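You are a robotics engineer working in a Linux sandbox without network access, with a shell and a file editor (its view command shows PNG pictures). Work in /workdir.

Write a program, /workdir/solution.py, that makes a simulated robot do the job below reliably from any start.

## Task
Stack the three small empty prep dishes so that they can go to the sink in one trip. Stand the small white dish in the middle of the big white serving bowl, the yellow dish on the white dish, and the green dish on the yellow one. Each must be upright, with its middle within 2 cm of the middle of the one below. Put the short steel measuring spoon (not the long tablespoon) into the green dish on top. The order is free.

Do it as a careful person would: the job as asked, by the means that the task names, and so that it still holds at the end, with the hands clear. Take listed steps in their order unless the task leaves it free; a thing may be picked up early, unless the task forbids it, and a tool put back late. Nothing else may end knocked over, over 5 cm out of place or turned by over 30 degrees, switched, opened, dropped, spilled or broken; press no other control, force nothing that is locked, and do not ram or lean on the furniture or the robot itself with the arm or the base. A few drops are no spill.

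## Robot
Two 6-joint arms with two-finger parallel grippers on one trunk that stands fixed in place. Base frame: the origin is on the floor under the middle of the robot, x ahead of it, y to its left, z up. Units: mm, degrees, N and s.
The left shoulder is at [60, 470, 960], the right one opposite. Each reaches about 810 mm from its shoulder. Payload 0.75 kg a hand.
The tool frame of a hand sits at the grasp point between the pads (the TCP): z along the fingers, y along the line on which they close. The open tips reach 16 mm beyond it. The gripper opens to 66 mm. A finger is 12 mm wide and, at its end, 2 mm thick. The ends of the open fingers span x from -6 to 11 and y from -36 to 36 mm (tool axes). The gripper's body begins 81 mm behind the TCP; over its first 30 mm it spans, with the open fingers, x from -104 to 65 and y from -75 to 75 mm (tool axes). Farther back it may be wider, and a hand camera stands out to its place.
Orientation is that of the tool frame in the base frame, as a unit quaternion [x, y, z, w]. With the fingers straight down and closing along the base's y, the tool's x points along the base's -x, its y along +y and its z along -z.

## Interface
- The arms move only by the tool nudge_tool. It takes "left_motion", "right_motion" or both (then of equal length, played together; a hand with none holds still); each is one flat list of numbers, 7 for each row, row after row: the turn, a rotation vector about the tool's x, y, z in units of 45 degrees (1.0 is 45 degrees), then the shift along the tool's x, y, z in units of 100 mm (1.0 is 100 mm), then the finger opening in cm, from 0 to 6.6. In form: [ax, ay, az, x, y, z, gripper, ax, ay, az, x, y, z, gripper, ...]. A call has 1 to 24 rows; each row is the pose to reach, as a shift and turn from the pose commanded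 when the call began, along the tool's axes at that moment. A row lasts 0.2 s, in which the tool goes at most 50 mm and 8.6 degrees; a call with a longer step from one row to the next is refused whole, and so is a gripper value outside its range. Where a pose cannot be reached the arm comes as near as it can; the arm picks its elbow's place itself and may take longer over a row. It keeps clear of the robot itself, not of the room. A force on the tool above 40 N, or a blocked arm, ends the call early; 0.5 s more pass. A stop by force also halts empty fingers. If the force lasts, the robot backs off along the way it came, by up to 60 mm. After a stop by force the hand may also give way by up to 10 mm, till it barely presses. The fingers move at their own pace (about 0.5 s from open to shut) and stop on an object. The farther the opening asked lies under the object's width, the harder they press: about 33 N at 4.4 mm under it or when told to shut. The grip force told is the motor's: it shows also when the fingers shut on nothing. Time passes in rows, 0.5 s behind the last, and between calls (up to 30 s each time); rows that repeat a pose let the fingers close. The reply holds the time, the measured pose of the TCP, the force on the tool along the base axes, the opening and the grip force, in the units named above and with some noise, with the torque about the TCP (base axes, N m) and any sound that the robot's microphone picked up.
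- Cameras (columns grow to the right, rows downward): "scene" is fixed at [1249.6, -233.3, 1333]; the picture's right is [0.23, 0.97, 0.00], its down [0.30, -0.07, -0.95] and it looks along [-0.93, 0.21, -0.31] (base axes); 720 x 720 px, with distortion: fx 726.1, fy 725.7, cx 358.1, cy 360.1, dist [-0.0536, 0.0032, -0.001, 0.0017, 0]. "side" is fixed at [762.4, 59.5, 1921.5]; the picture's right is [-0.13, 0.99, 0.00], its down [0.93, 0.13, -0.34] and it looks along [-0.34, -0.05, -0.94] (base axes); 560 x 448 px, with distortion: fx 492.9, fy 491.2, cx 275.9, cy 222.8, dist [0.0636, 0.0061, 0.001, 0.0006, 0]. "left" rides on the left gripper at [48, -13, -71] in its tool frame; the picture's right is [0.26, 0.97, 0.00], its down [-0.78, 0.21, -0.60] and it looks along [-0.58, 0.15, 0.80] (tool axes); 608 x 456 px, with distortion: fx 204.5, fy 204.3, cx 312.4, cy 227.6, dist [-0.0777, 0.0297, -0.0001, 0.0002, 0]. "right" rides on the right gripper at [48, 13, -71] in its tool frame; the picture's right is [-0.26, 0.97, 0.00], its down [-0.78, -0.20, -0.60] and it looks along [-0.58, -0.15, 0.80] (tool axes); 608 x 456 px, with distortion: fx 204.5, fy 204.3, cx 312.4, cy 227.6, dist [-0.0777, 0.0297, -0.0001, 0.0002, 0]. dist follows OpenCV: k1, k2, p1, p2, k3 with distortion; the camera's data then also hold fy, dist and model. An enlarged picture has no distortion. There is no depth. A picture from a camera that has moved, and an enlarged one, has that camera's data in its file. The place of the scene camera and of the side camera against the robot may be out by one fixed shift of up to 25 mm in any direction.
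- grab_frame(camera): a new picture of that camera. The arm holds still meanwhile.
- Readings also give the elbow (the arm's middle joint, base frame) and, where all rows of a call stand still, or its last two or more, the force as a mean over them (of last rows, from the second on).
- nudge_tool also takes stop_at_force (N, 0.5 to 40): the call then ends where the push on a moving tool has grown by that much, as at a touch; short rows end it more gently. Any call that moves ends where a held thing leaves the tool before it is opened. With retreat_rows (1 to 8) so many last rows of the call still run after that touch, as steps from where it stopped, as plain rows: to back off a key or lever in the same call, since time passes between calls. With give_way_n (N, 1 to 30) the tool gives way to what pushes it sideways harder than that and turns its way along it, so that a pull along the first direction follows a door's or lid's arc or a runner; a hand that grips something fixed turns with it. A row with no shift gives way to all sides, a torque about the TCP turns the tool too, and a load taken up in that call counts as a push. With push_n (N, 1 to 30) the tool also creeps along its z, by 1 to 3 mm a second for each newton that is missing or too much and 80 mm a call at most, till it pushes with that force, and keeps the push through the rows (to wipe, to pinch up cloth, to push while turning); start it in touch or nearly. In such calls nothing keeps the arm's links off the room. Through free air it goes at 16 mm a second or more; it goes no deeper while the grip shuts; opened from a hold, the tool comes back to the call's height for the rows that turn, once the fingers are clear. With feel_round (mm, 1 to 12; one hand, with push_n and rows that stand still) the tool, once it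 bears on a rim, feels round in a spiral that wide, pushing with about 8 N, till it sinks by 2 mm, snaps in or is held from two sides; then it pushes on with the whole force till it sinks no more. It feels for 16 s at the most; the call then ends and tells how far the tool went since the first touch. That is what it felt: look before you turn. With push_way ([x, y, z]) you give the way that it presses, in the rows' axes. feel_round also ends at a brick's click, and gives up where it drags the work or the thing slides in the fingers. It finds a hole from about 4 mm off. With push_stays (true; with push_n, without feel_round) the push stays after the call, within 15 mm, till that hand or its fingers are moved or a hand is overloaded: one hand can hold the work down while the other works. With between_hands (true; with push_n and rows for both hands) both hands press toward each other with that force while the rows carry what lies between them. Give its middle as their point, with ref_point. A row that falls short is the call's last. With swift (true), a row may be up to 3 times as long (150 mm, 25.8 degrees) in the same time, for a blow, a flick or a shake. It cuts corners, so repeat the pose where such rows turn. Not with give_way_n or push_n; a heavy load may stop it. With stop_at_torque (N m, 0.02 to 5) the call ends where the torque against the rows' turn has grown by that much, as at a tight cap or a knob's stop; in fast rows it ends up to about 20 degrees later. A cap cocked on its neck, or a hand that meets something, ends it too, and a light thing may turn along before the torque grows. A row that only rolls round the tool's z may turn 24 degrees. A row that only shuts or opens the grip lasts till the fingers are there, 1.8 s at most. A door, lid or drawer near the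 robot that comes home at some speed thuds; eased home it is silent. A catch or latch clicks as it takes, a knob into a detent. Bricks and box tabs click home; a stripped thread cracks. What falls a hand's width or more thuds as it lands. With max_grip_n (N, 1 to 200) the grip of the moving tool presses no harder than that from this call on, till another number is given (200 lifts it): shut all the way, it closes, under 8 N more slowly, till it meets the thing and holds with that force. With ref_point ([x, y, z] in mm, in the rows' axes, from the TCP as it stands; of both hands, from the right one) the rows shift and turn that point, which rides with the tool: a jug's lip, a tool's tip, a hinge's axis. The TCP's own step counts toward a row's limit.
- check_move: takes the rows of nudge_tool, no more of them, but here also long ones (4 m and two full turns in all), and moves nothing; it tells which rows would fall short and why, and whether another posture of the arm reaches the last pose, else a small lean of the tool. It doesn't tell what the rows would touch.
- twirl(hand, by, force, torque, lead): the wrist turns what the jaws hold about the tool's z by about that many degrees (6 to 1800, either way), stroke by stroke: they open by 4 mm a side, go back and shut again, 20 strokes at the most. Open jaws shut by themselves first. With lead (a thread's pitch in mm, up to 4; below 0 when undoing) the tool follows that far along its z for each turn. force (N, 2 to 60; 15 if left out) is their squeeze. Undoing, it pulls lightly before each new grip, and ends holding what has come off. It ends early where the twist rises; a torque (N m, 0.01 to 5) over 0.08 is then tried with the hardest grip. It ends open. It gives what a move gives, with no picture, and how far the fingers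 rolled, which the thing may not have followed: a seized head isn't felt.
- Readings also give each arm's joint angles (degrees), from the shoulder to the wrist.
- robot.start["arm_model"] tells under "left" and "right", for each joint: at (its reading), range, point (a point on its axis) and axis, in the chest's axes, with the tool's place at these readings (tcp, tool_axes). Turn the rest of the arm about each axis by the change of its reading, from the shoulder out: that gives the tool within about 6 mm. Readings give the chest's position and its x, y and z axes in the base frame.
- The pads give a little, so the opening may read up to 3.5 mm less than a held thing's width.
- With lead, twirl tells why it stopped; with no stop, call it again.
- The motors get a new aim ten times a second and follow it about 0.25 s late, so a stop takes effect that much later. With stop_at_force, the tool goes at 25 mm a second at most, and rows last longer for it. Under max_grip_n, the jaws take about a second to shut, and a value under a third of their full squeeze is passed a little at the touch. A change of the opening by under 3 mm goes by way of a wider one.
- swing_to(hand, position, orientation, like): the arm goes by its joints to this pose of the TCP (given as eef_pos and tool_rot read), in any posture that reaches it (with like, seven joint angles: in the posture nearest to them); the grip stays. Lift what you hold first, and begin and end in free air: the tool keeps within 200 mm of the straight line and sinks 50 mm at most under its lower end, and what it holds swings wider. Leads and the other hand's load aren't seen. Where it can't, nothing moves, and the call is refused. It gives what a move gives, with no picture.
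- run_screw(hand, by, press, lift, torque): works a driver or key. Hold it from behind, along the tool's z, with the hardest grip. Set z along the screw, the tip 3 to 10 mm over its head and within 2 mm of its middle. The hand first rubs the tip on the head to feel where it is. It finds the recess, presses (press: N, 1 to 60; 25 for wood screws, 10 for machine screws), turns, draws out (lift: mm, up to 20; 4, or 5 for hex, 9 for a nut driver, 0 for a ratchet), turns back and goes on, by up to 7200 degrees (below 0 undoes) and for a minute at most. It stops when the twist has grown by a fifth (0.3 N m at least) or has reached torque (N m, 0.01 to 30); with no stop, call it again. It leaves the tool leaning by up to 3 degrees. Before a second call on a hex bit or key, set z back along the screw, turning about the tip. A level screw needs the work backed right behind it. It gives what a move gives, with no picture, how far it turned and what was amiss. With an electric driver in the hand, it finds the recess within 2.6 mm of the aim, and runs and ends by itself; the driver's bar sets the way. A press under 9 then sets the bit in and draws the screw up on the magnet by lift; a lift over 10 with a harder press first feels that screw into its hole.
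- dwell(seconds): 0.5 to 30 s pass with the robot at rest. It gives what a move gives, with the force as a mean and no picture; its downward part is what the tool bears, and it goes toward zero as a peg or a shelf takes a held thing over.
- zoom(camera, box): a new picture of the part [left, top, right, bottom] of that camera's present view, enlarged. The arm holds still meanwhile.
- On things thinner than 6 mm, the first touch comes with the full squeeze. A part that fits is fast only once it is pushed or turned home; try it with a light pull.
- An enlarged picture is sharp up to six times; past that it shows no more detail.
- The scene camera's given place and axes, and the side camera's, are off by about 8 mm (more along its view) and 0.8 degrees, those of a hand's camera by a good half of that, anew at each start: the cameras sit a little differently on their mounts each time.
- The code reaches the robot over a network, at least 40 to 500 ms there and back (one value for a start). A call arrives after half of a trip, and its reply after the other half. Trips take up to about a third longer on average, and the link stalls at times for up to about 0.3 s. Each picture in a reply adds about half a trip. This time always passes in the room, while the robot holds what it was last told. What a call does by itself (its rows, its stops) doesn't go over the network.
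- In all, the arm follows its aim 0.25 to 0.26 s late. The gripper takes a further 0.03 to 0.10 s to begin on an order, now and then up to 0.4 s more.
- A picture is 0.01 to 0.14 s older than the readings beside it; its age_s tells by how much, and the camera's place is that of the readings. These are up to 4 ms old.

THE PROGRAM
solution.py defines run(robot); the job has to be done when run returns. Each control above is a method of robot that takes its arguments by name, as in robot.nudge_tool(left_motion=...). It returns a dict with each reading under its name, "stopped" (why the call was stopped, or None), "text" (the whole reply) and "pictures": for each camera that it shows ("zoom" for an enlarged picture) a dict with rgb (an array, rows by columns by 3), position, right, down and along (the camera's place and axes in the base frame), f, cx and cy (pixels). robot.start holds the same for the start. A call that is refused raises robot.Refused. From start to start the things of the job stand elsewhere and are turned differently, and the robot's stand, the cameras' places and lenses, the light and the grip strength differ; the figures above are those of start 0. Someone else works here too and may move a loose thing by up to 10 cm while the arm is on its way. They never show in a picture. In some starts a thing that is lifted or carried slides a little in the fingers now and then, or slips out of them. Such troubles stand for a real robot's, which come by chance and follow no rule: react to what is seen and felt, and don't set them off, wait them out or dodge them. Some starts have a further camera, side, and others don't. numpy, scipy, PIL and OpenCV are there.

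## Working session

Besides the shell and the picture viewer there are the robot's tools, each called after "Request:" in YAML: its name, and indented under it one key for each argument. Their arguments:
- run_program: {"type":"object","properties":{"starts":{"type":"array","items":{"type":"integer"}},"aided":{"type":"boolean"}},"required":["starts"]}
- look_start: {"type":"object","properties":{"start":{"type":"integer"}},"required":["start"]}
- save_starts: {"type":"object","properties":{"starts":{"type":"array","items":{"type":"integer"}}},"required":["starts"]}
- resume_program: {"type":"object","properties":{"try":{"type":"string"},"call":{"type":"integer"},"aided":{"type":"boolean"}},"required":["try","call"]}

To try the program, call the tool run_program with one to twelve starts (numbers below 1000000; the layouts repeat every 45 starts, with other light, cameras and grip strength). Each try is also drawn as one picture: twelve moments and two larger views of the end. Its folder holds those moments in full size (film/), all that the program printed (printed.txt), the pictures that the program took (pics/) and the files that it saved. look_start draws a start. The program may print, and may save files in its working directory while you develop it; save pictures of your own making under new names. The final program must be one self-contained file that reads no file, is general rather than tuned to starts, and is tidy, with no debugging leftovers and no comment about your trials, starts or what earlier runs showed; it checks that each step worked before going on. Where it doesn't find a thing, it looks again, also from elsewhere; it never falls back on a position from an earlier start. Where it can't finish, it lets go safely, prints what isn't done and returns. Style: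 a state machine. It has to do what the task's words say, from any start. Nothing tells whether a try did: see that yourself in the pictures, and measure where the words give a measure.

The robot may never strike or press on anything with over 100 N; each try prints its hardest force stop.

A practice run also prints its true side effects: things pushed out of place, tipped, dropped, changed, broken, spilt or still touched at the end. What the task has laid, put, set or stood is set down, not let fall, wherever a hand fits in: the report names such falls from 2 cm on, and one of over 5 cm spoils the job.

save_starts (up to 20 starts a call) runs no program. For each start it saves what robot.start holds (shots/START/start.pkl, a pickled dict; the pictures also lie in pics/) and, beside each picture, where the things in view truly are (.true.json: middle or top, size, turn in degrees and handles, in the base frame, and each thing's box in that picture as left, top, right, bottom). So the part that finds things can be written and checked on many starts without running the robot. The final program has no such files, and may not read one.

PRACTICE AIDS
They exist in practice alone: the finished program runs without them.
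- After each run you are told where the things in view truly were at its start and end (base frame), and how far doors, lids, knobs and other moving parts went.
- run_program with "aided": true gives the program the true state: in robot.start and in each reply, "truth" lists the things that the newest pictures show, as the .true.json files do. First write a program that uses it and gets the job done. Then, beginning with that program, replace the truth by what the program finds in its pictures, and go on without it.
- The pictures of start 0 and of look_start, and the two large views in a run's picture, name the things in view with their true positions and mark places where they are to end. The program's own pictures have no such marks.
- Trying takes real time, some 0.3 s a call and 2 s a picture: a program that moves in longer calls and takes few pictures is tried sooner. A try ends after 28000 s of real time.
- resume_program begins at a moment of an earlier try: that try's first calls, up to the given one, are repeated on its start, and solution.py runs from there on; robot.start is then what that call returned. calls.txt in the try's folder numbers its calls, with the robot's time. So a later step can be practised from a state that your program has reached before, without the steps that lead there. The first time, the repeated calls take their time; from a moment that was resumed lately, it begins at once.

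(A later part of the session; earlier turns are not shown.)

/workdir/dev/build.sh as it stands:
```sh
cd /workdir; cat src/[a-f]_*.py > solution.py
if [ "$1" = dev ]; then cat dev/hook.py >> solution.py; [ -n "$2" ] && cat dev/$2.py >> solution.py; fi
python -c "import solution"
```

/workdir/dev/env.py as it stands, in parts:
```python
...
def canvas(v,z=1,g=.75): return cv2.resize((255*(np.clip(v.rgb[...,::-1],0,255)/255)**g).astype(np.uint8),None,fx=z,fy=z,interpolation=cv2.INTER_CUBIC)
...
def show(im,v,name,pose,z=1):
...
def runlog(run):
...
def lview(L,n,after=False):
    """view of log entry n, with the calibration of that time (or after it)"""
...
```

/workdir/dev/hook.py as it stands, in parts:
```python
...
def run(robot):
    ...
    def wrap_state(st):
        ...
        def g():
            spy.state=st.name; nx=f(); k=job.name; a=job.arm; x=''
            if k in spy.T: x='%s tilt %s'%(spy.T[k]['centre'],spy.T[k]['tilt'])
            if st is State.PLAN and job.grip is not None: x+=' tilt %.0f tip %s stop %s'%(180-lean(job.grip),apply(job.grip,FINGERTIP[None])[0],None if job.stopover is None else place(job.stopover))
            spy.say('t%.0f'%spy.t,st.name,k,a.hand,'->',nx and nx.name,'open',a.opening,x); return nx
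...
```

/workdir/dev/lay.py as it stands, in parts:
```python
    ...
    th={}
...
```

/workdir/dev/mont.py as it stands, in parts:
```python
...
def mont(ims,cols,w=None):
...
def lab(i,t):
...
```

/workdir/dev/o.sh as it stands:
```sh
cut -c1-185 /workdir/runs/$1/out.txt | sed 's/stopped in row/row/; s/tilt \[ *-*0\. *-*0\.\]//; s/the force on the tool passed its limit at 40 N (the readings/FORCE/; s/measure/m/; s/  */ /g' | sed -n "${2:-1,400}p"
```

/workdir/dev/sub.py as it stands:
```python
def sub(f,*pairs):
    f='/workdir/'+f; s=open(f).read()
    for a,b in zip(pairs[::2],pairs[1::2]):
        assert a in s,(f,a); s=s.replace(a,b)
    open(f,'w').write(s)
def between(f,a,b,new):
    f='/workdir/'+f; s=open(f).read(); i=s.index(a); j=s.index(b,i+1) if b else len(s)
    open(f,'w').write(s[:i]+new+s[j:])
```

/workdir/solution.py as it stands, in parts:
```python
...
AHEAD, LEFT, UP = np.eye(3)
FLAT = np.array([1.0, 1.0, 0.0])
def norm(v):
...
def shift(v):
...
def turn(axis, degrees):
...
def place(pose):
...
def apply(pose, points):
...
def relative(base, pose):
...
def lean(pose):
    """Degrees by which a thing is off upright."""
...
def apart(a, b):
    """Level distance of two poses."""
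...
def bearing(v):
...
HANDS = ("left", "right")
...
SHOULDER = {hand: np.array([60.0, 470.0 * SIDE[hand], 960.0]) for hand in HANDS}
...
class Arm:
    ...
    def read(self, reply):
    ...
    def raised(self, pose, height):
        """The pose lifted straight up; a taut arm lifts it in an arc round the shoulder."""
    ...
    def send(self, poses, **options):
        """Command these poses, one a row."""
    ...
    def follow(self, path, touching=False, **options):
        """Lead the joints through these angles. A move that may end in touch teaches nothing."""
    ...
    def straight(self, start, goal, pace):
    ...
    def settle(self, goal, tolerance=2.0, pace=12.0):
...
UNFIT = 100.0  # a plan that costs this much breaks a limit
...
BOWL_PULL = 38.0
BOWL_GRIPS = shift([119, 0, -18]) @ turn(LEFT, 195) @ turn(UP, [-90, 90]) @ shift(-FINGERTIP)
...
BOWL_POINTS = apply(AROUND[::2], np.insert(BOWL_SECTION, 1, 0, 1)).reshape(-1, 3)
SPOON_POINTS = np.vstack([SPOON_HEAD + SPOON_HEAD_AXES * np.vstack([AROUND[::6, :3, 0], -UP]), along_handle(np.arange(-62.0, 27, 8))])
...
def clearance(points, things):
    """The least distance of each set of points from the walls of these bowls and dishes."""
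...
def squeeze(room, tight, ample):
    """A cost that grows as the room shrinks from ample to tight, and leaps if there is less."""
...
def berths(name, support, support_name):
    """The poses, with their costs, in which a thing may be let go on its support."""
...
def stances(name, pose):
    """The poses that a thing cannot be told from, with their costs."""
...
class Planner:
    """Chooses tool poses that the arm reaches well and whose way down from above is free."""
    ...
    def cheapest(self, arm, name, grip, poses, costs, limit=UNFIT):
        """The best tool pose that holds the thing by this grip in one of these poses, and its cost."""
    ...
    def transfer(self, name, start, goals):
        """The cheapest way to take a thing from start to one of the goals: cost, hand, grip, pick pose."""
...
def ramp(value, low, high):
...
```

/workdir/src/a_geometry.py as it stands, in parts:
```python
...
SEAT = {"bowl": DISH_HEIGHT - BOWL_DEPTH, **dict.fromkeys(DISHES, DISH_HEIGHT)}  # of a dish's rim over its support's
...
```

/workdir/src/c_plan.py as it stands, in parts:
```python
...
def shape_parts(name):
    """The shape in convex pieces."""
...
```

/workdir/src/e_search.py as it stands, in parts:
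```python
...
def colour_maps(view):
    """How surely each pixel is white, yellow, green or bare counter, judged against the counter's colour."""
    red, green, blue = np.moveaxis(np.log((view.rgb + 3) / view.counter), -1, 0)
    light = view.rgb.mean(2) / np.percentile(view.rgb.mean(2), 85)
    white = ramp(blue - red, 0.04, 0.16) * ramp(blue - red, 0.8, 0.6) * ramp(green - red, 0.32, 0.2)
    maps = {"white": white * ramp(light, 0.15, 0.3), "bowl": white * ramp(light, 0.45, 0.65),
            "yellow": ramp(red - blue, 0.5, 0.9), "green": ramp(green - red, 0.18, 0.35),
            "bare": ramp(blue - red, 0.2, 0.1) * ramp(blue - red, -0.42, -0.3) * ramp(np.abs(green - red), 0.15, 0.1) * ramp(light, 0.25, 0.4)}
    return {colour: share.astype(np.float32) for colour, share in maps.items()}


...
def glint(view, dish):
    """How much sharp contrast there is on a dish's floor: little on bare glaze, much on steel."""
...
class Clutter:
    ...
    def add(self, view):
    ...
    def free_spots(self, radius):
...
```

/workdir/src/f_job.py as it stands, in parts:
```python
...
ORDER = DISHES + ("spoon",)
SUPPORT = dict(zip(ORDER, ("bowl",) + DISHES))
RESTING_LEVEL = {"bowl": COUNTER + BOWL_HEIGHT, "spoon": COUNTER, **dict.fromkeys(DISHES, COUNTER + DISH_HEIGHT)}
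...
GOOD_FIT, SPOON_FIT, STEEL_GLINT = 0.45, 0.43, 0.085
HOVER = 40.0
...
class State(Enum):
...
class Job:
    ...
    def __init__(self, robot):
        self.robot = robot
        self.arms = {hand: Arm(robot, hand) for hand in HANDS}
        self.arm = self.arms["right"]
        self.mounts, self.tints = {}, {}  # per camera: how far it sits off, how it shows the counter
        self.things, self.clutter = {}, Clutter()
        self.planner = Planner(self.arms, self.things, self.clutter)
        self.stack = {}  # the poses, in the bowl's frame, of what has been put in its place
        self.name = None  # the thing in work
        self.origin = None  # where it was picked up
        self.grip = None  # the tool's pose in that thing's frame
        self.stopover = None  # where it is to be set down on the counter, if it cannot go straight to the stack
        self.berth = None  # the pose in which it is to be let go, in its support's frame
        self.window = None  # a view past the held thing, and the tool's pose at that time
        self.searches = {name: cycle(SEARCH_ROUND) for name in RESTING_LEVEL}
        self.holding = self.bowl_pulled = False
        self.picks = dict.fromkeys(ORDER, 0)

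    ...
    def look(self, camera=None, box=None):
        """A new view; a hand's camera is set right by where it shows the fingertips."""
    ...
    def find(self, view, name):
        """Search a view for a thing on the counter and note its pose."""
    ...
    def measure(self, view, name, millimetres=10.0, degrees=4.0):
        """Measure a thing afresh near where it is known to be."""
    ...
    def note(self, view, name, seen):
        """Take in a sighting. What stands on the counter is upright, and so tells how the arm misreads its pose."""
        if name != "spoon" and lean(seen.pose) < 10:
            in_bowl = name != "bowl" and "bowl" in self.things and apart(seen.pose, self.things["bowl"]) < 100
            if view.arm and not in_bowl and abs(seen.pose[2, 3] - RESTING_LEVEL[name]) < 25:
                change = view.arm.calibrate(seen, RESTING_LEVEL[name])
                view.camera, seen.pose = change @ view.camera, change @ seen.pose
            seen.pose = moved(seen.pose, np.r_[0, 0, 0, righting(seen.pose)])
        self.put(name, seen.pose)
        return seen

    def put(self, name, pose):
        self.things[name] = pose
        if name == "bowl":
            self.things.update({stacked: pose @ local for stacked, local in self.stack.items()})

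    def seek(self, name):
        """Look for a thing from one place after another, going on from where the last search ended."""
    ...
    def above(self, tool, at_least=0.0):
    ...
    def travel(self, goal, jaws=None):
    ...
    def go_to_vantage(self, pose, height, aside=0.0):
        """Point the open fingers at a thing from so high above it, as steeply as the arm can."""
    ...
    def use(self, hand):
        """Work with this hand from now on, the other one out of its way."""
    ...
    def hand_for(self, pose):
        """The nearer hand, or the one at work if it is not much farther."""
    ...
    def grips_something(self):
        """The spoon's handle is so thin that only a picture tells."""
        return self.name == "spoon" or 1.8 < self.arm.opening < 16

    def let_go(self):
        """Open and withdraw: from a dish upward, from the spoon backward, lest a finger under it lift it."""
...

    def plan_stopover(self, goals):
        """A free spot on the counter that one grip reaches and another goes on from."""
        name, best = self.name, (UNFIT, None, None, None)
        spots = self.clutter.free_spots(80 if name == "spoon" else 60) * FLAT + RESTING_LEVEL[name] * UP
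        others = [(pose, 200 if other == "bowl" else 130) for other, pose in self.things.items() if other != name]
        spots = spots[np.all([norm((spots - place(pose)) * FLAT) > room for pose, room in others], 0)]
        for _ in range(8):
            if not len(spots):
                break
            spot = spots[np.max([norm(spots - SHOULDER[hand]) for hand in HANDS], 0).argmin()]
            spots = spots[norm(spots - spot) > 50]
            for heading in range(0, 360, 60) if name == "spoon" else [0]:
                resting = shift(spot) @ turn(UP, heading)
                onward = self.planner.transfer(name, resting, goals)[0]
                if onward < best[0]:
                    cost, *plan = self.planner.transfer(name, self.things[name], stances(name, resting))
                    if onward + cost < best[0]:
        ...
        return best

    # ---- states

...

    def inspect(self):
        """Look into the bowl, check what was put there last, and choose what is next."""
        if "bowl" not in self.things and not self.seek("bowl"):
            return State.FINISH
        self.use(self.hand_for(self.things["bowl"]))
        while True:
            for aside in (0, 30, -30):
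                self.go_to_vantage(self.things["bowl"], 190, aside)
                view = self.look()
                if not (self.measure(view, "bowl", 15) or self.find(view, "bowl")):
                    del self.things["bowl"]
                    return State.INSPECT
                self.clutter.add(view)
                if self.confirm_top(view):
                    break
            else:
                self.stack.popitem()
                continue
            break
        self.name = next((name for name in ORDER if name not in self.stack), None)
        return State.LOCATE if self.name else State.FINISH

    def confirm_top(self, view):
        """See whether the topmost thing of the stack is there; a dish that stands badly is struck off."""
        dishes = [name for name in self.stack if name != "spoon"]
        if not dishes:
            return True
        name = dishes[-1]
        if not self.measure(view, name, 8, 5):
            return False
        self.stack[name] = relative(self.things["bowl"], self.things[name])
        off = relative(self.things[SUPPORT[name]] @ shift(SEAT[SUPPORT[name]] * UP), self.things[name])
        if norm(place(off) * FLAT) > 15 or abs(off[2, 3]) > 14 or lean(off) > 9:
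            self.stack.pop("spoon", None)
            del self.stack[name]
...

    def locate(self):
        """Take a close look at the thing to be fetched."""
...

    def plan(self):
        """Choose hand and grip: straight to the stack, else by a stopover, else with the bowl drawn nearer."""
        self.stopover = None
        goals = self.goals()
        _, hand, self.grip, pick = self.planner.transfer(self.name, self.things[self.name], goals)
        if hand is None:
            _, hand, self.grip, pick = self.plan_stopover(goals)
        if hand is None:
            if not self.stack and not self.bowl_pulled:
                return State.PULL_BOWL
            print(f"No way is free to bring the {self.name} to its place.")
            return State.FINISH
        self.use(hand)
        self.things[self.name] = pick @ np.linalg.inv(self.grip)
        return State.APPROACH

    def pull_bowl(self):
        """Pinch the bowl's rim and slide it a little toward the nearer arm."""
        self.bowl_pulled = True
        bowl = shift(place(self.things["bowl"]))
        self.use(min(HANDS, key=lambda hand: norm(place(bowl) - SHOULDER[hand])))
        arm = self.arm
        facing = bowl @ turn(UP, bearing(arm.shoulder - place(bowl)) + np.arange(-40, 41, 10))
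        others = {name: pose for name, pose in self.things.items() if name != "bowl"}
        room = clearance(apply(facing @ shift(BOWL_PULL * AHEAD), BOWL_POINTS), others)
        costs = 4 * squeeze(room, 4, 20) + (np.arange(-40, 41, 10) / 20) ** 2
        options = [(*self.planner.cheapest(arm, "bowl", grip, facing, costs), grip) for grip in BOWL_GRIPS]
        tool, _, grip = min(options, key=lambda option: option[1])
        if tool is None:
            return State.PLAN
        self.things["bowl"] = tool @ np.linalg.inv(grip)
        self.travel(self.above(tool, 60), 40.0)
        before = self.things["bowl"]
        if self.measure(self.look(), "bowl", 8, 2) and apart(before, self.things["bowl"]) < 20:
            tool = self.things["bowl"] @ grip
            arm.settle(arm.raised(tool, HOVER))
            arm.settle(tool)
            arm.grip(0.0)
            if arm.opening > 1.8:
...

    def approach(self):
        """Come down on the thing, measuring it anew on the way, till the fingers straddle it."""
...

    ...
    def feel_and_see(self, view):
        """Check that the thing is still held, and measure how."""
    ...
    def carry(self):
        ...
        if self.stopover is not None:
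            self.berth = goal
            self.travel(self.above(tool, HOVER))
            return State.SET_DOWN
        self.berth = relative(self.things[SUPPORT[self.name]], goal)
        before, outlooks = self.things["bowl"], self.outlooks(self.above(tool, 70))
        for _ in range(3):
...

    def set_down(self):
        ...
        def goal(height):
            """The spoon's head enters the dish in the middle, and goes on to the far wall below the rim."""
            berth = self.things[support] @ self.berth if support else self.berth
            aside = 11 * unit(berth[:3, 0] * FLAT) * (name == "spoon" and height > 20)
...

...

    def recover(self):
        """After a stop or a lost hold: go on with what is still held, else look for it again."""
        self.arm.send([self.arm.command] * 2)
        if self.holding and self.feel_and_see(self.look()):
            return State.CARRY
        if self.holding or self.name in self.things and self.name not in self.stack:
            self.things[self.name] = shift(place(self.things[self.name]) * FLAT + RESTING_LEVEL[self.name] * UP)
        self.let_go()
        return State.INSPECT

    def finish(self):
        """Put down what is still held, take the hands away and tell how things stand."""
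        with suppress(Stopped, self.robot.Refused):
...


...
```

View /tmp/a.png

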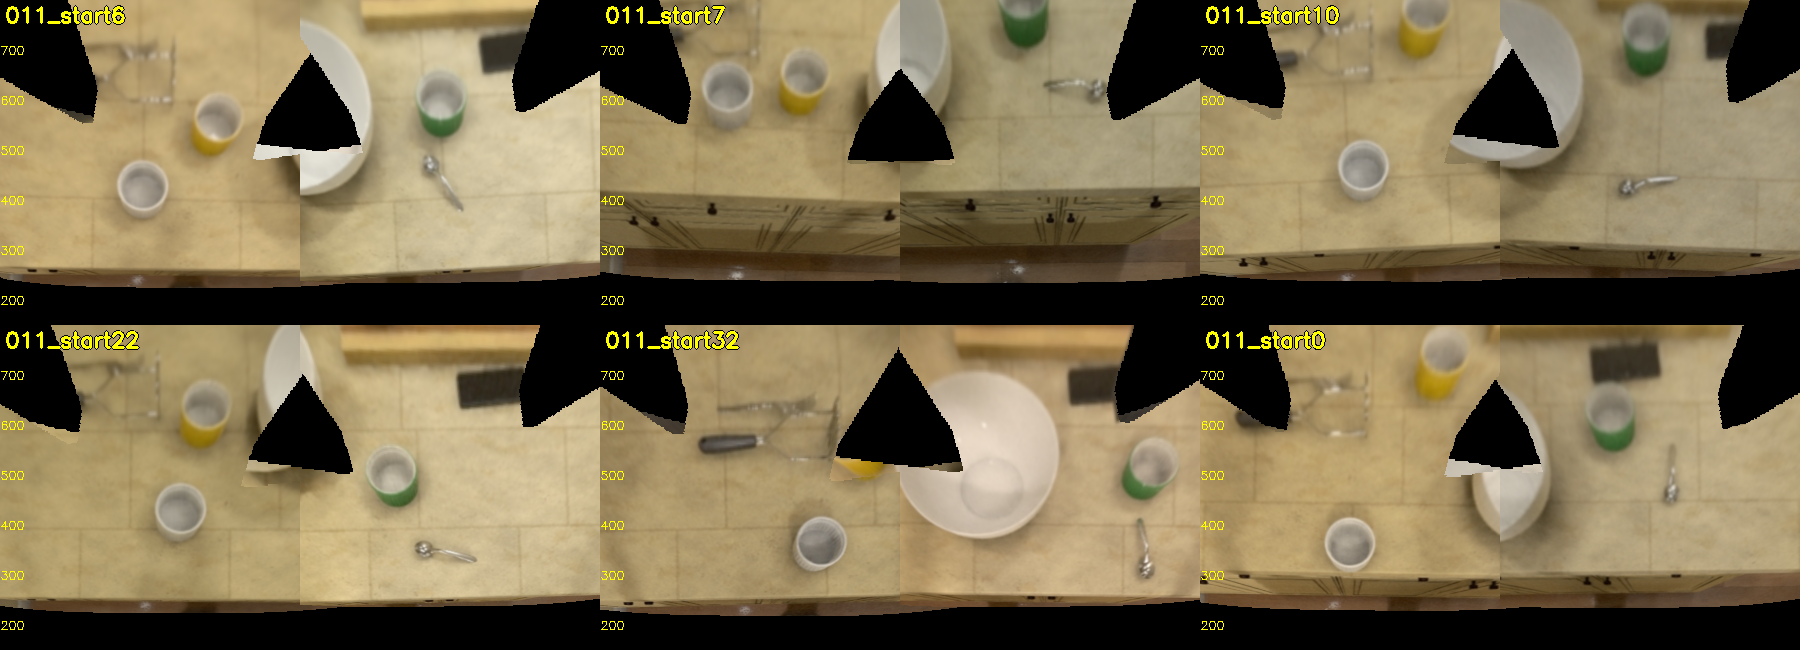

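```bash
cd /workdir; export OMP_NUM_THREADS=1; cat > /tmp/e.py <<'E'
exec(open('/workdir/dev/sub.py').read())
sub('src/e_search.py','"bare": ramp(blue - red, 0.2, 0.1) * ramp(blue - red, -0.42, -0.3) * ramp(np.abs(green - red), 0.15, 0.1) * ramp(light, 0.25, 0.4)}',
 '"bare": ramp(np.abs(blue - red), 0.45, 0.35) * ramp(np.abs(green - red), 0.18, 0.13) * ramp(light, 0.25, 0.4)}')
f='src/f_job.py'
between(f,'    def plan_stopover(self, goals):','    # ---- states','''    def plan_pull(self):
        """The cheapest way to slide the bowl so that the thing in work goes straight into it: cost, hand, grip, pose."""
        bowl, best = shift(place(self.things["bowl"])), (UNFIT, None, None, None)
        others = {name: pose for name, pose in self.things.items() if name != "bowl" and name not in self.stack}
        for arm in self.arms.values():
            for aside in (0, -20, 20, -40, 40):
                facing = bowl @ turn(UP, bearing(arm.shoulder - place(bowl)) + aside)
                pull = shift(BOWL_PULL * facing[:3, 0])
                after = {name: pose if name in others else pull @ pose for name, pose in self.things.items()}
                goals = berths(self.name, after[SUPPORT[self.name]], SUPPORT[self.name])
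                onward = Planner(self.arms, after, self.clutter).transfer(self.name, after[self.name], goals)[0]
                onward += 4 * squeeze(clearance(apply(after["bowl"], BOWL_POINTS), others), 4, 20)
                for grip in BOWL_GRIPS:
                    tool, cost = self.planner.cheapest(arm, "bowl", grip, facing[None], np.array([onward]), best[0])
                    if cost < best[0]:
                        best = (cost, arm.hand, grip, tool)
        return best

    def plan_stopover(self):
        """A free spot on the counter that one grip reaches and another goes on from."""
        name, best, goals = self.name, (UNFIT, None, None, None), self.goals()
        spots = self.clutter.free_spots(80 if name == "spoon" else 60) * FLAT + RESTING_LEVEL[name] * UP
        others = [(pose, 200 if other == "bowl" else 125) for other, pose in self.things.items() if other != name]
        spots = spots[np.all([spots[:, 0] > self.front] + [norm((spots - place(pose)) * FLAT) > room for pose, room in others], 0)]
        for _ in range(16):
            if not len(spots):
                break
            spot = spots[np.max([norm(spots - SHOULDER[hand]) for hand in HANDS], 0).argmin()]
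            spots = spots[norm(spots - spot) > 60]
            for heading in range(0, 360, 60) if name == "spoon" else [0]:
                resting = shift(spot) @ turn(UP, heading)
                onward = self.planner.transfer(name, resting, goals)[0]
                if onward < best[0]:
                    cost, *plan = self.planner.transfer(name, self.things[name], stances(name, resting))
                    if onward + cost < best[0]:
                        best, self.stopover = (onward + cost, *plan), resting
        return best

''')
between(f,'    def inspect(self):','    def locate(self):','''    def inspect(self):
        """Look into the bowl, check what was put there last, and choose what is next."""
        if "bowl" not in self.things and not self.seek("bowl"):
            return State.FINISH
        self.use(self.hand_for(self.things["bowl"]))
        for aside in (0, 30, -30):
            self.go_to_vantage(self.things["bowl"], 190, aside)
            view = self.look()
            if not (self.measure(view, "bowl", 15) or self.find(view, "bowl")):
                del self.things["bowl"]
                return State.INSPECT
            self.clutter.add(view)
            if self.confirm_top(view):
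                self.name = next((name for name in ORDER if name not in self.stack), None)
                return State.LOCATE if self.name else State.FINISH
        del self.things[self.stack.popitem()[0]]
        return State.INSPECT

    def confirm_top(self, view):
        """See whether the topmost thing of the stack is there; a dish that stands badly is struck off."""
        dishes = [name for name in self.stack if name != "spoon"]
        if not dishes:
            return True
        name = dishes[-1]
        if not self.measure(view, name, 8, 5):
            return False
        self.stack[name] = relative(self.things["bowl"], self.things[name])
        off = relative(self.things[SUPPORT[name]] @ shift(SEAT[SUPPORT[name]] * UP), self.things[name])
        if norm(place(off) * FLAT) > 15 or abs(off[2, 3]) > 14 or lean(off) > 9:
            self.stack.pop("spoon", None)
            del self.stack[name]
        return "spoon" not in self.stack or glint(view, self.things[name]) > STEEL_GLINT

''')
between(f,'    def plan(self):','    def approach(self):','''    def plan(self):
        """Choose hand and grip: straight to the stack, else with the bowl drawn nearer, else by a stopover."""
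        self.stopover = None
        subject, state = self.name, State.APPROACH
        _, hand, self.grip, pick = self.planner.transfer(subject, self.things[subject], self.goals())
        if hand is None and not self.bowl_pulled:
            subject, state = "bowl", State.PULL_BOWL
            _, hand, self.grip, pick = self.plan_pull()
        if hand is None:
            subject, state = self.name, State.APPROACH
            _, hand, self.grip, pick = self.plan_stopover()
        if hand is None:
            print(f"No way is free to bring the {self.name} to its place.")
            return State.FINISH
        self.use(hand)
        self.things[subject] = pick @ np.linalg.inv(self.grip)
        self.stack.update({name: relative(self.things["bowl"], self.things[name]) for name in self.stack})
        return state

    def pull_bowl(self):
        """Pinch the bowl's rim and slide it a little toward the arm."""
        arm, planned = self.arm, self.things["bowl"]
        self.travel(self.above(planned @ self.grip, 60), 40.0)
        if not self.measure(self.look(), "bowl", 8, 2) or apart(planned, self.things["bowl"]) > 20:
            return State.INSPECT
        tool = self.things["bowl"] @ self.grip
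        arm.settle(arm.raised(tool, HOVER))
        arm.settle(tool)
        arm.grip(0.0)
        if arm.opening > 1.8:
            self.bowl_pulled = True
            pull = shift(BOWL_PULL * self.things["bowl"][:3, 0])
            arm.follow(arm.straight(arm.pose, pull @ arm.pose, 4.0), touching=True)
            self.put("bowl", pull @ self.things["bowl"])
        self.let_go()
        return State.INSPECT

''')
sub(f,'''        self.holding = self.bowl_pulled = False
''','''        self.front = np.inf  # the least x at which a thing has been seen to stand on the counter
        self.holding = self.bowl_pulled = False
''',
'''                view.camera, seen.pose = change @ view.camera, change @ seen.pose
''','''                view.camera, seen.pose = change @ view.camera, change @ seen.pose
                self.front = min(self.front, seen.pose[0, 3])
''',
'''"""The spoon's handle is so thin that only a picture tells."""''','''"""Whether a wall is between the fingers; the spoon's handle may be too thin to tell."""''')
between(f,'    def recover(self):','    def finish(self):','''    def recover(self):
        """After a stop or a lost hold: go on with what is still held, else let go and look again."""
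        self.arm.send([self.arm.command] * 2)
        if self.holding and self.feel_and_see(self.look()):
            return State.CARRY
        self.let_go()
        for name, pose in self.things.items():
            if name not in self.stack:
                self.things[name] = shift(place(pose) * FLAT + RESTING_LEVEL[name] * UP) @ turn(UP, bearing(pose[:3, 0]))
        return State.INSPECT

''')
E
python /tmp/e.py; sh dev/build.sh dev; python -m pyflakes solution.py 2>&1 | head; python - <<'E'
import solution as s
print(s.SPOON_POINTS.shape, [p.shape for p in s.shape_parts('spoon')])
E
```

```text
python3.13: No module named pyflakes
(25, 3) [(13, 3), (12, 3)]
```

```bash
cd /workdir; export OMP_NUM_THREADS=1; cat > /tmp/e.py <<'E'
exec(open('/workdir/dev/sub.py').read())
f='src/f_job.py'
sub(f,'''        self.stack.update({name: relative(self.things["bowl"], self.things[name]) for name in self.stack})
''','',
'''self.stack = {}  # the poses, in the bowl's frame, of what has been put in its place''','''self.stack = {}  # for each thing that has been put in its place, its offset from the bowl''',
'''{stacked: pose @ local for stacked, local in self.stack.items()}''','''{stacked: shift(place(pose) + offset) for stacked, offset in self.stack.items()}''',
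'''self.stack[name] = relative(self.things["bowl"], self.things[name])''','''self.stack[name] = place(self.things[name]) - place(self.things["bowl"])''',
'''            self.berth = goal
''','''            self.berth = goal
''',
'''        self.berth = relative(self.things[SUPPORT[self.name]], goal)
''','''        self.berth = shift(-place(self.things[SUPPORT[self.name]])) @ goal
''',
'''berth = self.things[support] @ self.berth if support else self.berth''','''berth = shift(place(self.things[support])) @ self.berth if support else self.berth''',
'''# the pose in which it is to be let go, in its support's frame''','''# the pose in which it is to be let go, from its support's place''',
'''        off = relative(self.things[SUPPORT[name]] @ shift(SEAT[SUPPORT[name]] * UP), self.things[name])
        if norm(place(off) * FLAT) > 15 or abs(off[2, 3]) > 14 or lean(off) > 9:''','''        off = place(self.things[name]) - place(self.things[SUPPORT[name]]) - SEAT[SUPPORT[name]] * UP
        if norm(off * FLAT) > 15 or abs(off[2]) > 14 or lean(self.things[name]) > 9:''')
sub('dev/hook.py',"if st is State.PLAN and job.grip is not None:","if st is State.PLAN and job.grip is not None and nx is not State.FINISH:")
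E
python /tmp/e.py; sh dev/build.sh dev
```

```text
(no output)
```

Request:
run_program:
  starts: [90,97,91,112]
  aided: true

```text
start 90: the program ran to its end; ended at 245 s after 139 calls; force stops 0; side effects: none; picture: runs/013_start90/film.png
truly, at the start (base frame, mm): dish of diced onion middle [354.0, 303.0, 933.0], turned 103.0 degrees; serving bowl top [460.0, -18.0, 918.0], turned -90.0 degrees; dish of chopped cilantro middle [704.0, 138.0, 933.0], turned -153.0 degrees; dish of lime juice middle [592.0, -230.0, 933.0], turned -88.0 degrees; steel measuring spoon middle [504.0, -345.0, 919.0], turned 178.0 degrees; serving bowl middle [460.0, -18.0, 960.0], turned -90.0 degrees
truly, at the end (base frame, mm): dish of diced onion middle [460.0, -20.0, 941.0], turned 109.0 degrees; serving bowl top [460.0, -18.0, 918.0], turned -90.0 degrees; dish of chopped cilantro middle [456.0, -18.0, 987.0], turned 168.0 degrees; dish of lime juice middle [456.0, -18.0, 1033.0], turned -86.0 degrees; steel measuring spoon middle [484.0, -11.0, 1046.0], turned -168.0 degrees
truly, parts that move: third worktop cupboard drawer slides from 0 (shut) to 340 (open) mm: 0 at the start, 0 to 0 on the way, 0 at the end; second worktop cupboard drawer slides from 0 (shut) to 340 (open) mm: 0 at the start, 0 to 0 on the way, 0 at the end; fourth worktop cupboard drawer slides from 0 (shut) to 340 (open) mm: 0 at the start, 0 to 0 on the way, 0 at the end
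The dishes are stacked and the spoon is in the green one.

start 97: the program ran to its end; ended at 48 s after 12 calls; force stops 0; side effects: none; picture: runs/013_start97/film.png
truly, at the start (base frame, mm): dish of diced onion middle [585.0, 335.0, 933.0], turned -61.0 degrees; serving bowl top [591.0, -24.0, 918.0], turned 177.0 degrees; dish of chopped cilantro middle [619.0, 195.0, 933.0], turned -68.0 degrees; dish of lime juice middle [724.0, -255.0, 933.0], turned -109.0 degrees; steel measuring spoon middle [600.0, -349.0, 919.0], turned -100.0 degrees; kitchen scale tare button middle [464.0, 875.0, 929.0], slid to -0.0 (shut 0.0, open 2.0); serving bowl middle [591.0, -24.0, 960.0], turned 177.0 degrees
truly, at the end (base frame, mm): dish of diced onion middle [585.0, 335.0, 933.0], turned -61.0 degrees; serving bowl top [591.0, -24.0, 918.0], turned 177.0 degrees; dish of chopped cilantro middle [619.0, 195.0, 933.0], turned -68.0 degrees; dish of lime juice middle [724.0, -255.0, 933.0], turned -109.0 degrees; steel measuring spoon middle [600.0, -349.0, 919.0], turned -100.0 degrees
truly, parts that move: kitchen scale tare button slides from 0 (shut) to 2 (open) mm: -0 at the start, -0 to -0 on the way, -0 at the end; second worktop cupboard drawer slides from 0 (shut) to 340 (open) mm: 0 at the start, 0 to 0 on the way, 0 at the end
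No way is free to bring the white to its place.
Not in place: white, yellow, green, spoon

start 91: the program ran to its end; ended at 352 s after 158 calls; force stops 0; side effects: herb dish tipped; juice dish tipped; picture: runs/013_start91/film.png
truly, at the start (base frame, mm): dish of diced onion middle [313.0, 249.0, 933.0], turned 34.0 degrees; serving bowl top [454.0, -13.0, 918.0], turned 71.0 degrees; dish of chopped cilantro middle [445.0, 227.0, 933.0], turned 98.0 degrees; dish of lime juice middle [501.0, -251.0, 933.0], turned -83.0 degrees; steel measuring spoon middle [324.0, -299.0, 919.0], turned 180.0 degrees; serving bowl middle [454.0, -13.0, 960.0], turned 71.0 degrees; potato masher middle [560.0, 360.0, 940.0], turned -90.0 degrees
truly, at the end (base frame, mm): dish of diced onion middle [439.0, -12.0, 941.0], turned 71.0 degrees; serving bowl top [454.0, -13.0, 918.0], turned 71.0 degrees; dish of chopped cilantro middle [438.0, -11.0, 988.0], turned 61.0 degrees; dish of lime juice middle [503.0, -38.0, 978.0], turned -91.0 degrees; steel measuring spoon middle [324.0, -299.0, 919.0], turned 180.0 degrees; potato masher middle [560.0, 360.0, 940.0], turned -90.0 degrees
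truly, parts that move: second worktop cupboard drawer slides from 0 (shut) to 340 (open) mm: 0 at the start, 0 to 0 on the way, 0 at the end
The yellow is not to be seen.
Not in place: yellow, green, spoon

start 112: the program ran to its end; ended at 1159 s after 495 calls; force stops 4, the hardest at 40 N; side effects: none; picture: runs/013_start112/film.png
truly, at the start (base frame, mm): dish of diced onion middle [418.0, 254.0, 933.0], turned -102.0 degrees; serving bowl top [591.0, 13.0, 918.0], turned -90.0 degrees; dish of chopped cilantro middle [605.0, 209.0, 933.0], turned 98.0 degrees; dish of lime juice middle [486.0, -208.0, 933.0], turned 139.0 degrees; steel measuring spoon middle [347.0, -302.0, 919.0], turned 78.0 degrees; serving bowl middle [591.0, 13.0, 960.0], turned -90.0 degrees
truly, at the end (base frame, mm): dish of diced onion middle [583.0, 17.0, 941.0], turned -115.0 degrees; serving bowl top [591.0, 13.0, 918.0], turned -90.0 degrees; dish of chopped cilantro middle [578.0, 26.0, 987.0], turned 98.0 degrees; dish of lime juice middle [578.0, 25.0, 1033.0], turned -125.0 degrees; steel measuring spoon middle [565.0, 58.0, 1047.0], turned -61.0 degrees
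SET_DOWN: stopped in row 3 (right hand): the force on the tool passed its limit at 40 N (the readings are from after the stop); the commanded pose is now the measured one
SET_DOWN: stopped in row 5 (right hand): the force on the tool passed its limit at 40 N (the readings are from after the stop); the commanded pose is now the measured one
SET_DOWN: stopped in row 4 (left hand): the force on the tool passed its limit at 40 N (the readings are from after the stop); the commanded pose is now the measured one
RECOVER: stopped in row 3 (left hand): the force on the tool passed its limit at 40 N (the readings are from after the stop); the commanded pose is now the measured one
The spoon is not to be seen.
Not in place: spoon
```

```bash
cd /workdir; ls runs | tail -6; sh dev/o.sh 013_start97; echo; sh dev/o.sh 013_start91
```

```text
012_start61
012_start62
013_start112
013_start90
013_start91
013_start97
2 find bowl q0.89 s0.65 err [25.6 8.9 -8.5] [ 1.1 -0.5 0.9]
2 find white MISS 
2 find yellow MISS 
2 find green q0.62 s0.56 err [18.6 4.3 -0.1] [ 1.5 -0.3 1. ]
6 find bowl MISS 
6 find white q0.96 s0.86 err [-2.5 2.2 0.8] [-0.9 -1.7 0.5]
6 find yellow q0.84 s0.75 err [-9.2 1.2 -2.1] [ 0.5 -2.1 0.7]
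6 find green MISS 
6 t22 SURVEY None left -> INSPECT open 66.0 
8 m bowl q0.91 s0.75 err [ 0. -2.2 -0.8] [ 3.9 -3.7 0.7]
8 t28 INSPECT white left -> LOCATE open 66.0 [585.0, 335.0, 933.0] tilt 0
10 m white q0.96 s0.86 err [-7.5 -3.2 1.7] [ 0.5 -3.7 0.3]
10 t32 LOCATE white left -> PLAN open 66.0 [585.0, 335.0, 933.0] tilt 0
10 t32 PLAN white left -> FINISH open 66.0 [585.0, 335.0, 933.0] tilt 0
12 t48 FINISH white left -> None open 66.0 [585.0, 335.0, 933.0] tilt 0

2 find bowl q0.53 s0.36 err [ -9.2 -42.5 1.5] [-0.1 0.4 -1.2]
2 find white q0.83 s0.68 err [ -2.5 -41.1 -3.2] [-0.5 0.8 -1.6]
2 find yellow q0.66 s0.27 err [ -7. -28.9 -3.8] [-0.7 1.6 -1. ]
2 find green q0.66 s0.55 err [ -2.3 -15. -3.4] [ 0.4 1.6 -0.9]
5 find bowl MISS 
5 find white q0.89 s0.74 err [-11.6 -8.8 1.5] [-3.8 1.7 -0.8]
5 find yellow q0.81 s0.55 err [-18.2 -9.9 0.5] [-3.9 2.1 -0.2]
5 find green MISS 
5 t16 SURVEY None left -> INSPECT open 65.9 
7 m bowl q0.61 s0.47 err [ -8.2 -20.2 -3.4] [-2.2 1.3 -0.4]
7 t23 INSPECT white left -> LOCATE open 65.9 [313.0, 249.0, 933.0] tilt 0
9 m white q0.91 s0.82 err [-12.6 -6.7 2. ] [-5. 2.2 -0.4]
9 t28 LOCATE white left -> PLAN open 65.9 [313.0, 249.0, 933.0] tilt 0
9 t28 PLAN white left -> APPROACH open 65.9 [313.0, 249.0, 933.0] tilt 0 tilt 25 tip [ 4.2 42. -18. ] stop None
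12 m white q0.91 s0.76 err [-3.1 -2.4 1.1] [-7.5 3. -0.3]
14 m white q0.84 s0.72 err [-0.7 -1.6 0.5] [-7.9 3.3 -0. ]
16 m white q0.64 s0.55 err [ 0.5 -0.7 0.1] [-8. 3.5 0.5]
16 t40 APPROACH white left -> GRASP open 30.0 [313.0, 249.0, 933.0] tilt 0
19 held True open 5.7 tip [ 3.1 40.6 -19.3] tilt 24 err [-0.8 -2.1 0.7] [-1.3 -1.5] 2
19 t44 GRASP white left -> CARRY open 5.7 [315.0, 250.0, 954.0] tilt 2
22 held True open 5.7 tip [ 3.1 40.6 -19.3] tilt 24 err [-5.6 0.2 -1.7] [ 0.3 -1.2] 3
22 m bowl MISS 
22 find bowl MISS 
25 held True open 5.7 tip [ 3. 40.9 -17.4] tilt 23 err [-6.8 1.4 0.8] [-1.9 0.9] 5
25 m bowl MISS 
25 find bowl MISS 
28 held True open 5.7 tip [ 2.8 41.4 -17. ] tilt 23 err [-7.3 1.9 0.6] [-1.4 1.3] 5
28 m bowl MISS 
28 find bowl q0.86 s0.29 err [-15.1 -1.5 1.6] [-5.9 3. -0.6]
28 t64 CARRY white left -> SET_DOWN open 5.7 [317.0, 9.0, 1110.0] tilt 5
31 held True open 5.5 tip [ 2.3 41. -17.2] tilt 21 err [-4.8 0.4 0.7] [-1.7 -0.1] 3
31 m bowl MISS 
39 t85 SET_DOWN white left -> INSPECT open 30.4 [443.0, -14.0, 941.0] tilt 0
41 m bowl q0.95 s0.79 err [-7.9 -0.9 0.5] [-6.7 2.8 -1.3]
41 m white q0.73 s0.64 err [-10.1 1.4 3.3] [-6.7 2.8 -1.3]
41 t89 INSPECT yellow left -> LOCATE open 65.9 [445.0, 227.0, 933.0] tilt 0
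43 m yellow q0.82 s0.73 err [-7.2 -3.8 0.8] [-7. 2.9 -0.8]
43 t93 LOCATE yellow left -> PLAN open 65.9 [445.0, 227.0, 933.0] tilt 0
43 t93 PLAN yellow left -> APPROACH open 65.9 [445.0, 227.0, 933.0] tilt 0 tilt 28 tip [ 4.8 42. -18. ] stop None
46 m yellow MISS 
48 m yellow MISS 
48 t102 APPROACH yellow left -> LOCATE open 30.0 [460.0, 312.0, 933.0] tilt 0
51 m yellow MISS 
51 find yellow q0.87 s0.46 err [-8.6 -5.3 -0.4] [-6.1 2.8 -0.3]
51 t108 LOCATE yellow left -> PLAN open 65.9 [460.0, 312.0, 933.0] tilt 0
51 t108 PLAN yellow left -> APPROACH open 65.9 [460.0, 312.0, 933.0] tilt 0 tilt 28 tip [ 4.8 42. -18. ] stop None
54 m yellow q0.86 s0.73 err [-4.2 -1.1 -0.2] [-5.6 2.8 -0.3]
56 m yellow q0.76 s0.64 err [-3.3 0.2 -0.3] [-5.2 2.9 -0.3]
58 m yellow q0.66 s0.57 err [-2. 1.8 -0.5] [-4.5 3.3 -0.1]
58 t120 APPROACH yellow left -> GRASP open 30.0 [460.0, 312.0, 933.0] tilt 0
61 held True open 4.9 tip [ 4. 41.2 -18.3] tilt 28 err [-2.4 1.5 0.3] [0.5 0.2] 1
61 t124 GRASP yellow left -> CARRY open 4.9 [460.0, 312.0, 952.0] tilt 1
64 held True open 4.8 tip [ 3.5 41.3 -17.9] tilt 28 err [-7. 0.1 0.4] [-0.4 -2. ] 4
64 m bowl q0.94 s0.59 err [-6.6 1.6 0.6] [-2.8 3.5 -1.5]
64 t133 CARRY yellow left -> SET_DOWN open 4.8 [345.0, -41.0, 1054.0] tilt 4
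67 held True open 4.8 tip [ 3.6 41.2 -17.7] tilt 28 err [-3.5 1.3 3.3] [ 0.2 -0.4] 1
67 m white MISS 
74 t152 SET_DOWN yellow left -> INSPECT open 29.8 [438.0, -12.0, 987.0] tilt 0
76 m bowl q0.92 s0.77 err [-7. 0.9 1.6] [-5.3 3.4 -1.5]
76 m yellow q0.66 s0.60 err [-8. 2.4 2.1] [-5.3 3.4 -1.5]
76 t155 INSPECT green left -> LOCATE open 65.8 [501.0, -251.0, 933.0] tilt 0
79 m green q0.86 s0.78 err [-3.7 -7.7 0.1] [-0.1 1.7 -1. ]
79 t167 LOCATE green right -> PLAN open 65.9 [501.0, -251.0, 933.0] tilt 0
79 t167 PLAN green right -> APPROACH open 65.9 [501.0, -251.0, 933.0] tilt 0 tilt 34 tip [ 6.1 -42. -18. ] stop None
82 m green q0.82 s0.70 err [-1.4 -4.1 -0.6] [ 1.7 2.2 -1.3]
84 m green q0.78 s0.68 err [-0.8 -3.4 -0.5] [ 2.1 2.5 -1.6]
86 m green q0.66 s0.58 err [-0.5 -2.9 -0.4] [ 2.3 2.6 -1.7]
86 t179 APPROACH green right -> GRASP open 30.0 [501.0, -251.0, 933.0] tilt 0
89 held True open 4.9 tip [ 6.8 -40.5 -20.5] tilt 34 err [-0.4 -2.9 -0.2] [0.3 1.1] 1
89 t184 GRASP green right -> CARRY open 4.9 [500.0, -252.0, 955.0] tilt 1
92 held True open 4.8 tip [ 6.5 -41.1 -20.4] tilt 32 err [ 5.3 -9.3 -0.7] [-2.5 -0.1] 1
92 m bowl q0.94 s0.72 err [ 9.2 -8.6 0.1] [ 1. 2.9 -0.5]
92 t192 CARRY green right -> SET_DOWN open 4.8 [248.0, -2.0, 1166.0] tilt 1
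95 held True open 4.8 tip [ 6.8 -40.7 -20.3] tilt 32 err [ 2. -6.9 -1.1] [0.2 0.6] 0
95 m yellow q0.68 s0.38 err [ 6.4 -9.1 -0.4] [ 1. 2.9 -0.5]
101 t210 SET_DOWN green right -> INSPECT open 29.8 [468.0, -23.0, 1028.0] tilt 15
103 m bowl q0.95 s0.80 err [ 3.3 -6.1 -0.3] [ 1.8 3.3 -0.5]
103 m green MISS 
105 m bowl q0.94 s0.81 err [-3.2 -1. 0.4] [ 1.3 3.2 -0.5]
105 m green MISS 
108 m bowl q0.94 s0.80 err [ 7.7 -11.8 0.8] [ 0.2 3.2 -0.3]
108 m green MISS 
108 t226 INSPECT green right -> INSPECT open 65.8 [468.0, -23.0, 1028.0] tilt 15
110 m bowl q0.95 s0.80 err [ 2.7 -5.2 -0.8] [ 1.4 3.4 -0.4]
110 m yellow q0.57 s0.42 err [ 5.7 -10. 0.5] tilt [12. -6.1] [ 1.4 3.4 -0.4]
110 t231 INSPECT yellow right -> LOCATE open 65.8 [444.0, -14.0, 987.0] tilt 15
112 m yellow q0.57 s0.52 err [ 6.4 -10.4 1.2] tilt [12.3 -6.3] [ 1.4 3.4 -0.4]
112 t234 LOCATE yellow right -> PLAN open 65.8 [444.0, -14.0, 987.0] tilt 15
112 t234 PLAN yellow right -> APPROACH open 65.8 [444.0, -14.0, 987.0] tilt 15 tilt 31 tip [ 5.4 -42. -18. ] stop None
115 m yellow MISS 
117 m yellow MISS 
117 t244 APPROACH yellow right -> LOCATE open 29.8 [438.0, -11.0, 988.0] tilt 51
120 m yellow MISS 
120 find yellow MISS 
122 m yellow MISS 
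122 find yellow MISS 
122 t256 LOCATE yellow right -> LOCATE open 65.8 [438.0, -11.0, 988.0] tilt 51
124 find yellow MISS 
125 find yellow MISS 
128 find yellow MISS 
129 find yellow MISS 
132 find yellow MISS 
133 find yellow MISS 
136 find yellow MISS 
137 find yellow MISS 
140 find yellow MISS 
141 find yellow MISS 
144 find yellow MISS 
145 find yellow MISS 
149 find yellow MISS 
150 find yellow MISS 
155 find yellow MISS 
156 find yellow MISS 
156 t343 LOCATE yellow left -> FINISH open 65.8 [438.0, -11.0, 988.0] tilt 51
158 t352 FINISH yellow left -> None open 65.8 [438.0, -11.0, 988.0] tilt 51
```

```bash
cd /workdir; export OMP_NUM_THREADS=1; cat > /tmp/c.py <<'E'
exec(open('/workdir/dev/env.py').read())
L,M=runlog('013_start91')
ims=[]
for n,k in ((7,'bowl'),(22,'bowl'),(25,'bowl'),(28,'bowl'),(31,'bowl'),(67,'white'),(92,'bowl'),(95,'yellow'),(103,'green')):
    v=lview(L,n); im=canvas(v); P=L[n-1]['things'][k]; show(im,v,k,P); ims.append(lab(im,n))
cv2.imwrite('/tmp/a.png',mont(ims,3))
for m in M:
    if 92<m['n']<=101: print(m['n'],m['touch'],'want',place(m['want']),'pose',place(m['pose']),'cmd',place(m['cmd']))
for e in L[92:102]: print(e['n'],e['call'],e['r'].get('right_eef_pos'),e['r'].get('right_contact_force'),{k:e['T'][k]['centre'] for k in('yellow','green')},place(e['things']['yellow']),place(e['things']['green']))
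E
python /tmp/c.py
```

```text
93 False want [ 462.5  -61.7 1072.6] pose [ 462.7  -61.  1069. ] cmd [ 464.6  -60.9 1069.6]
94 False want [ 462.5  -61.7 1072.6] pose [ 461.6  -63.  1068.3] cmd [ 457.8  -65.4 1087.1]
96 False want [ 465.1  -58.4 1063.8] pose [ 463.4  -58.5 1064.4] cmd [ 465.7  -55.1 1065. ]
97 False want [ 468.1  -55.1 1055.8] pose [ 468.   -53.8 1059.7] cmd [ 472.2  -53.4 1057.2]
98 True want [ 469.1  -54.  1046.8] pose [ 471.6  -55.6 1049.6] cmd [ 471.6  -55.6 1039.5]
100 False want [ 462.4  -65.8 1076.4] pose [ 462.9  -65.9 1084.3] cmd [ 460.7  -66.7 1104. ]
101 False want [ 457.2  -72.  1096.2] pose [ 457.2  -71.1 1103. ] cmd [ 454.5  -73.4 1118.8]
93 nudge_tool [462.7, -61.0, 1068.0] [-16.5, -18.1, -11.9] {'yellow': [438.0, -12.0, 987.0], 'green': [435.0, -22.0, 1051.0]} [ 446.2  -19.  1010.5] [ 253.3  -11.3 1188.3]
94 nudge_tool [461.6, -63.0, 1067.3] [19.6, 21.3, 6.5] {'yellow': [438.0, -12.0, 987.0], 'green': [435.0, -23.0, 1051.0]} [ 446.2  -19.  1010.5] [ 253.3  -11.3 1188.3]
95 grab_frame None None {'yellow': [438.0, -12.0, 987.0], 'green': [435.0, -23.0, 1051.0]} [ 446.2  -19.  1010.5] [ 253.3  -11.3 1188.3]
96 nudge_tool [463.4, -58.5, 1063.4] [-14.6, -16.7, -9.3] {'yellow': [438.0, -12.0, 987.0], 'green': [437.0, -19.0, 1047.0]} [ 444.4  -21.1 1009.6] [ 437.   -29.9 1072.9]
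97 nudge_tool [468.0, -53.8, 1058.7] [-8.0, -7.1, -2.3] {'yellow': [438.0, -12.0, 987.0], 'green': [441.0, -14.0, 1042.0]} [ 444.4  -21.1 1009.6] [ 437.   -29.9 1072.9]
98 nudge_tool [471.6, -55.6, 1048.6] [10.9, 11.0, 15.6] {'yellow': [439.0, -13.0, 987.0], 'green': [445.0, -16.0, 1033.0]} [ 444.4  -21.1 1009.6] [ 437.   -29.9 1072.9]
99 nudge_tool [471.5, -55.9, 1046.4] [2.8, 1.1, 4.4] {'yellow': [443.0, -14.0, 987.0], 'green': [456.0, -19.0, 1031.0]} [ 444.4  -21.1 1009.6] [ 444.4  -21.1 1055.6]
100 nudge_tool [462.9, -65.9, 1083.3] [0.3, 0.8, -8.7] {'yellow': [444.0, -14.0, 987.0], 'green': [468.0, -23.0, 1028.0]} [ 444.4  -21.1 1009.6] [ 444.4  -21.1 1055.6]
101 nudge_tool [457.2, -71.1, 1102.0] [9.8, 10.6, 0.5] {'yellow': [444.0, -14.0, 987.0], 'green': [468.0, -23.0, 1028.0]} [ 444.4  -21.1 1009.6] [ 444.4  -21.1 1055.6]
102 nudge_tool [380.6, -112.4, 1200.4] [-2.5, -3.7, -0.4] {'yellow': [444.0, -14.0, 987.0], 'green': [468.0, -23.0, 1028.0]} [ 444.4  -21.1 1009.6] [ 444.4  -21.1 1055.6]
```

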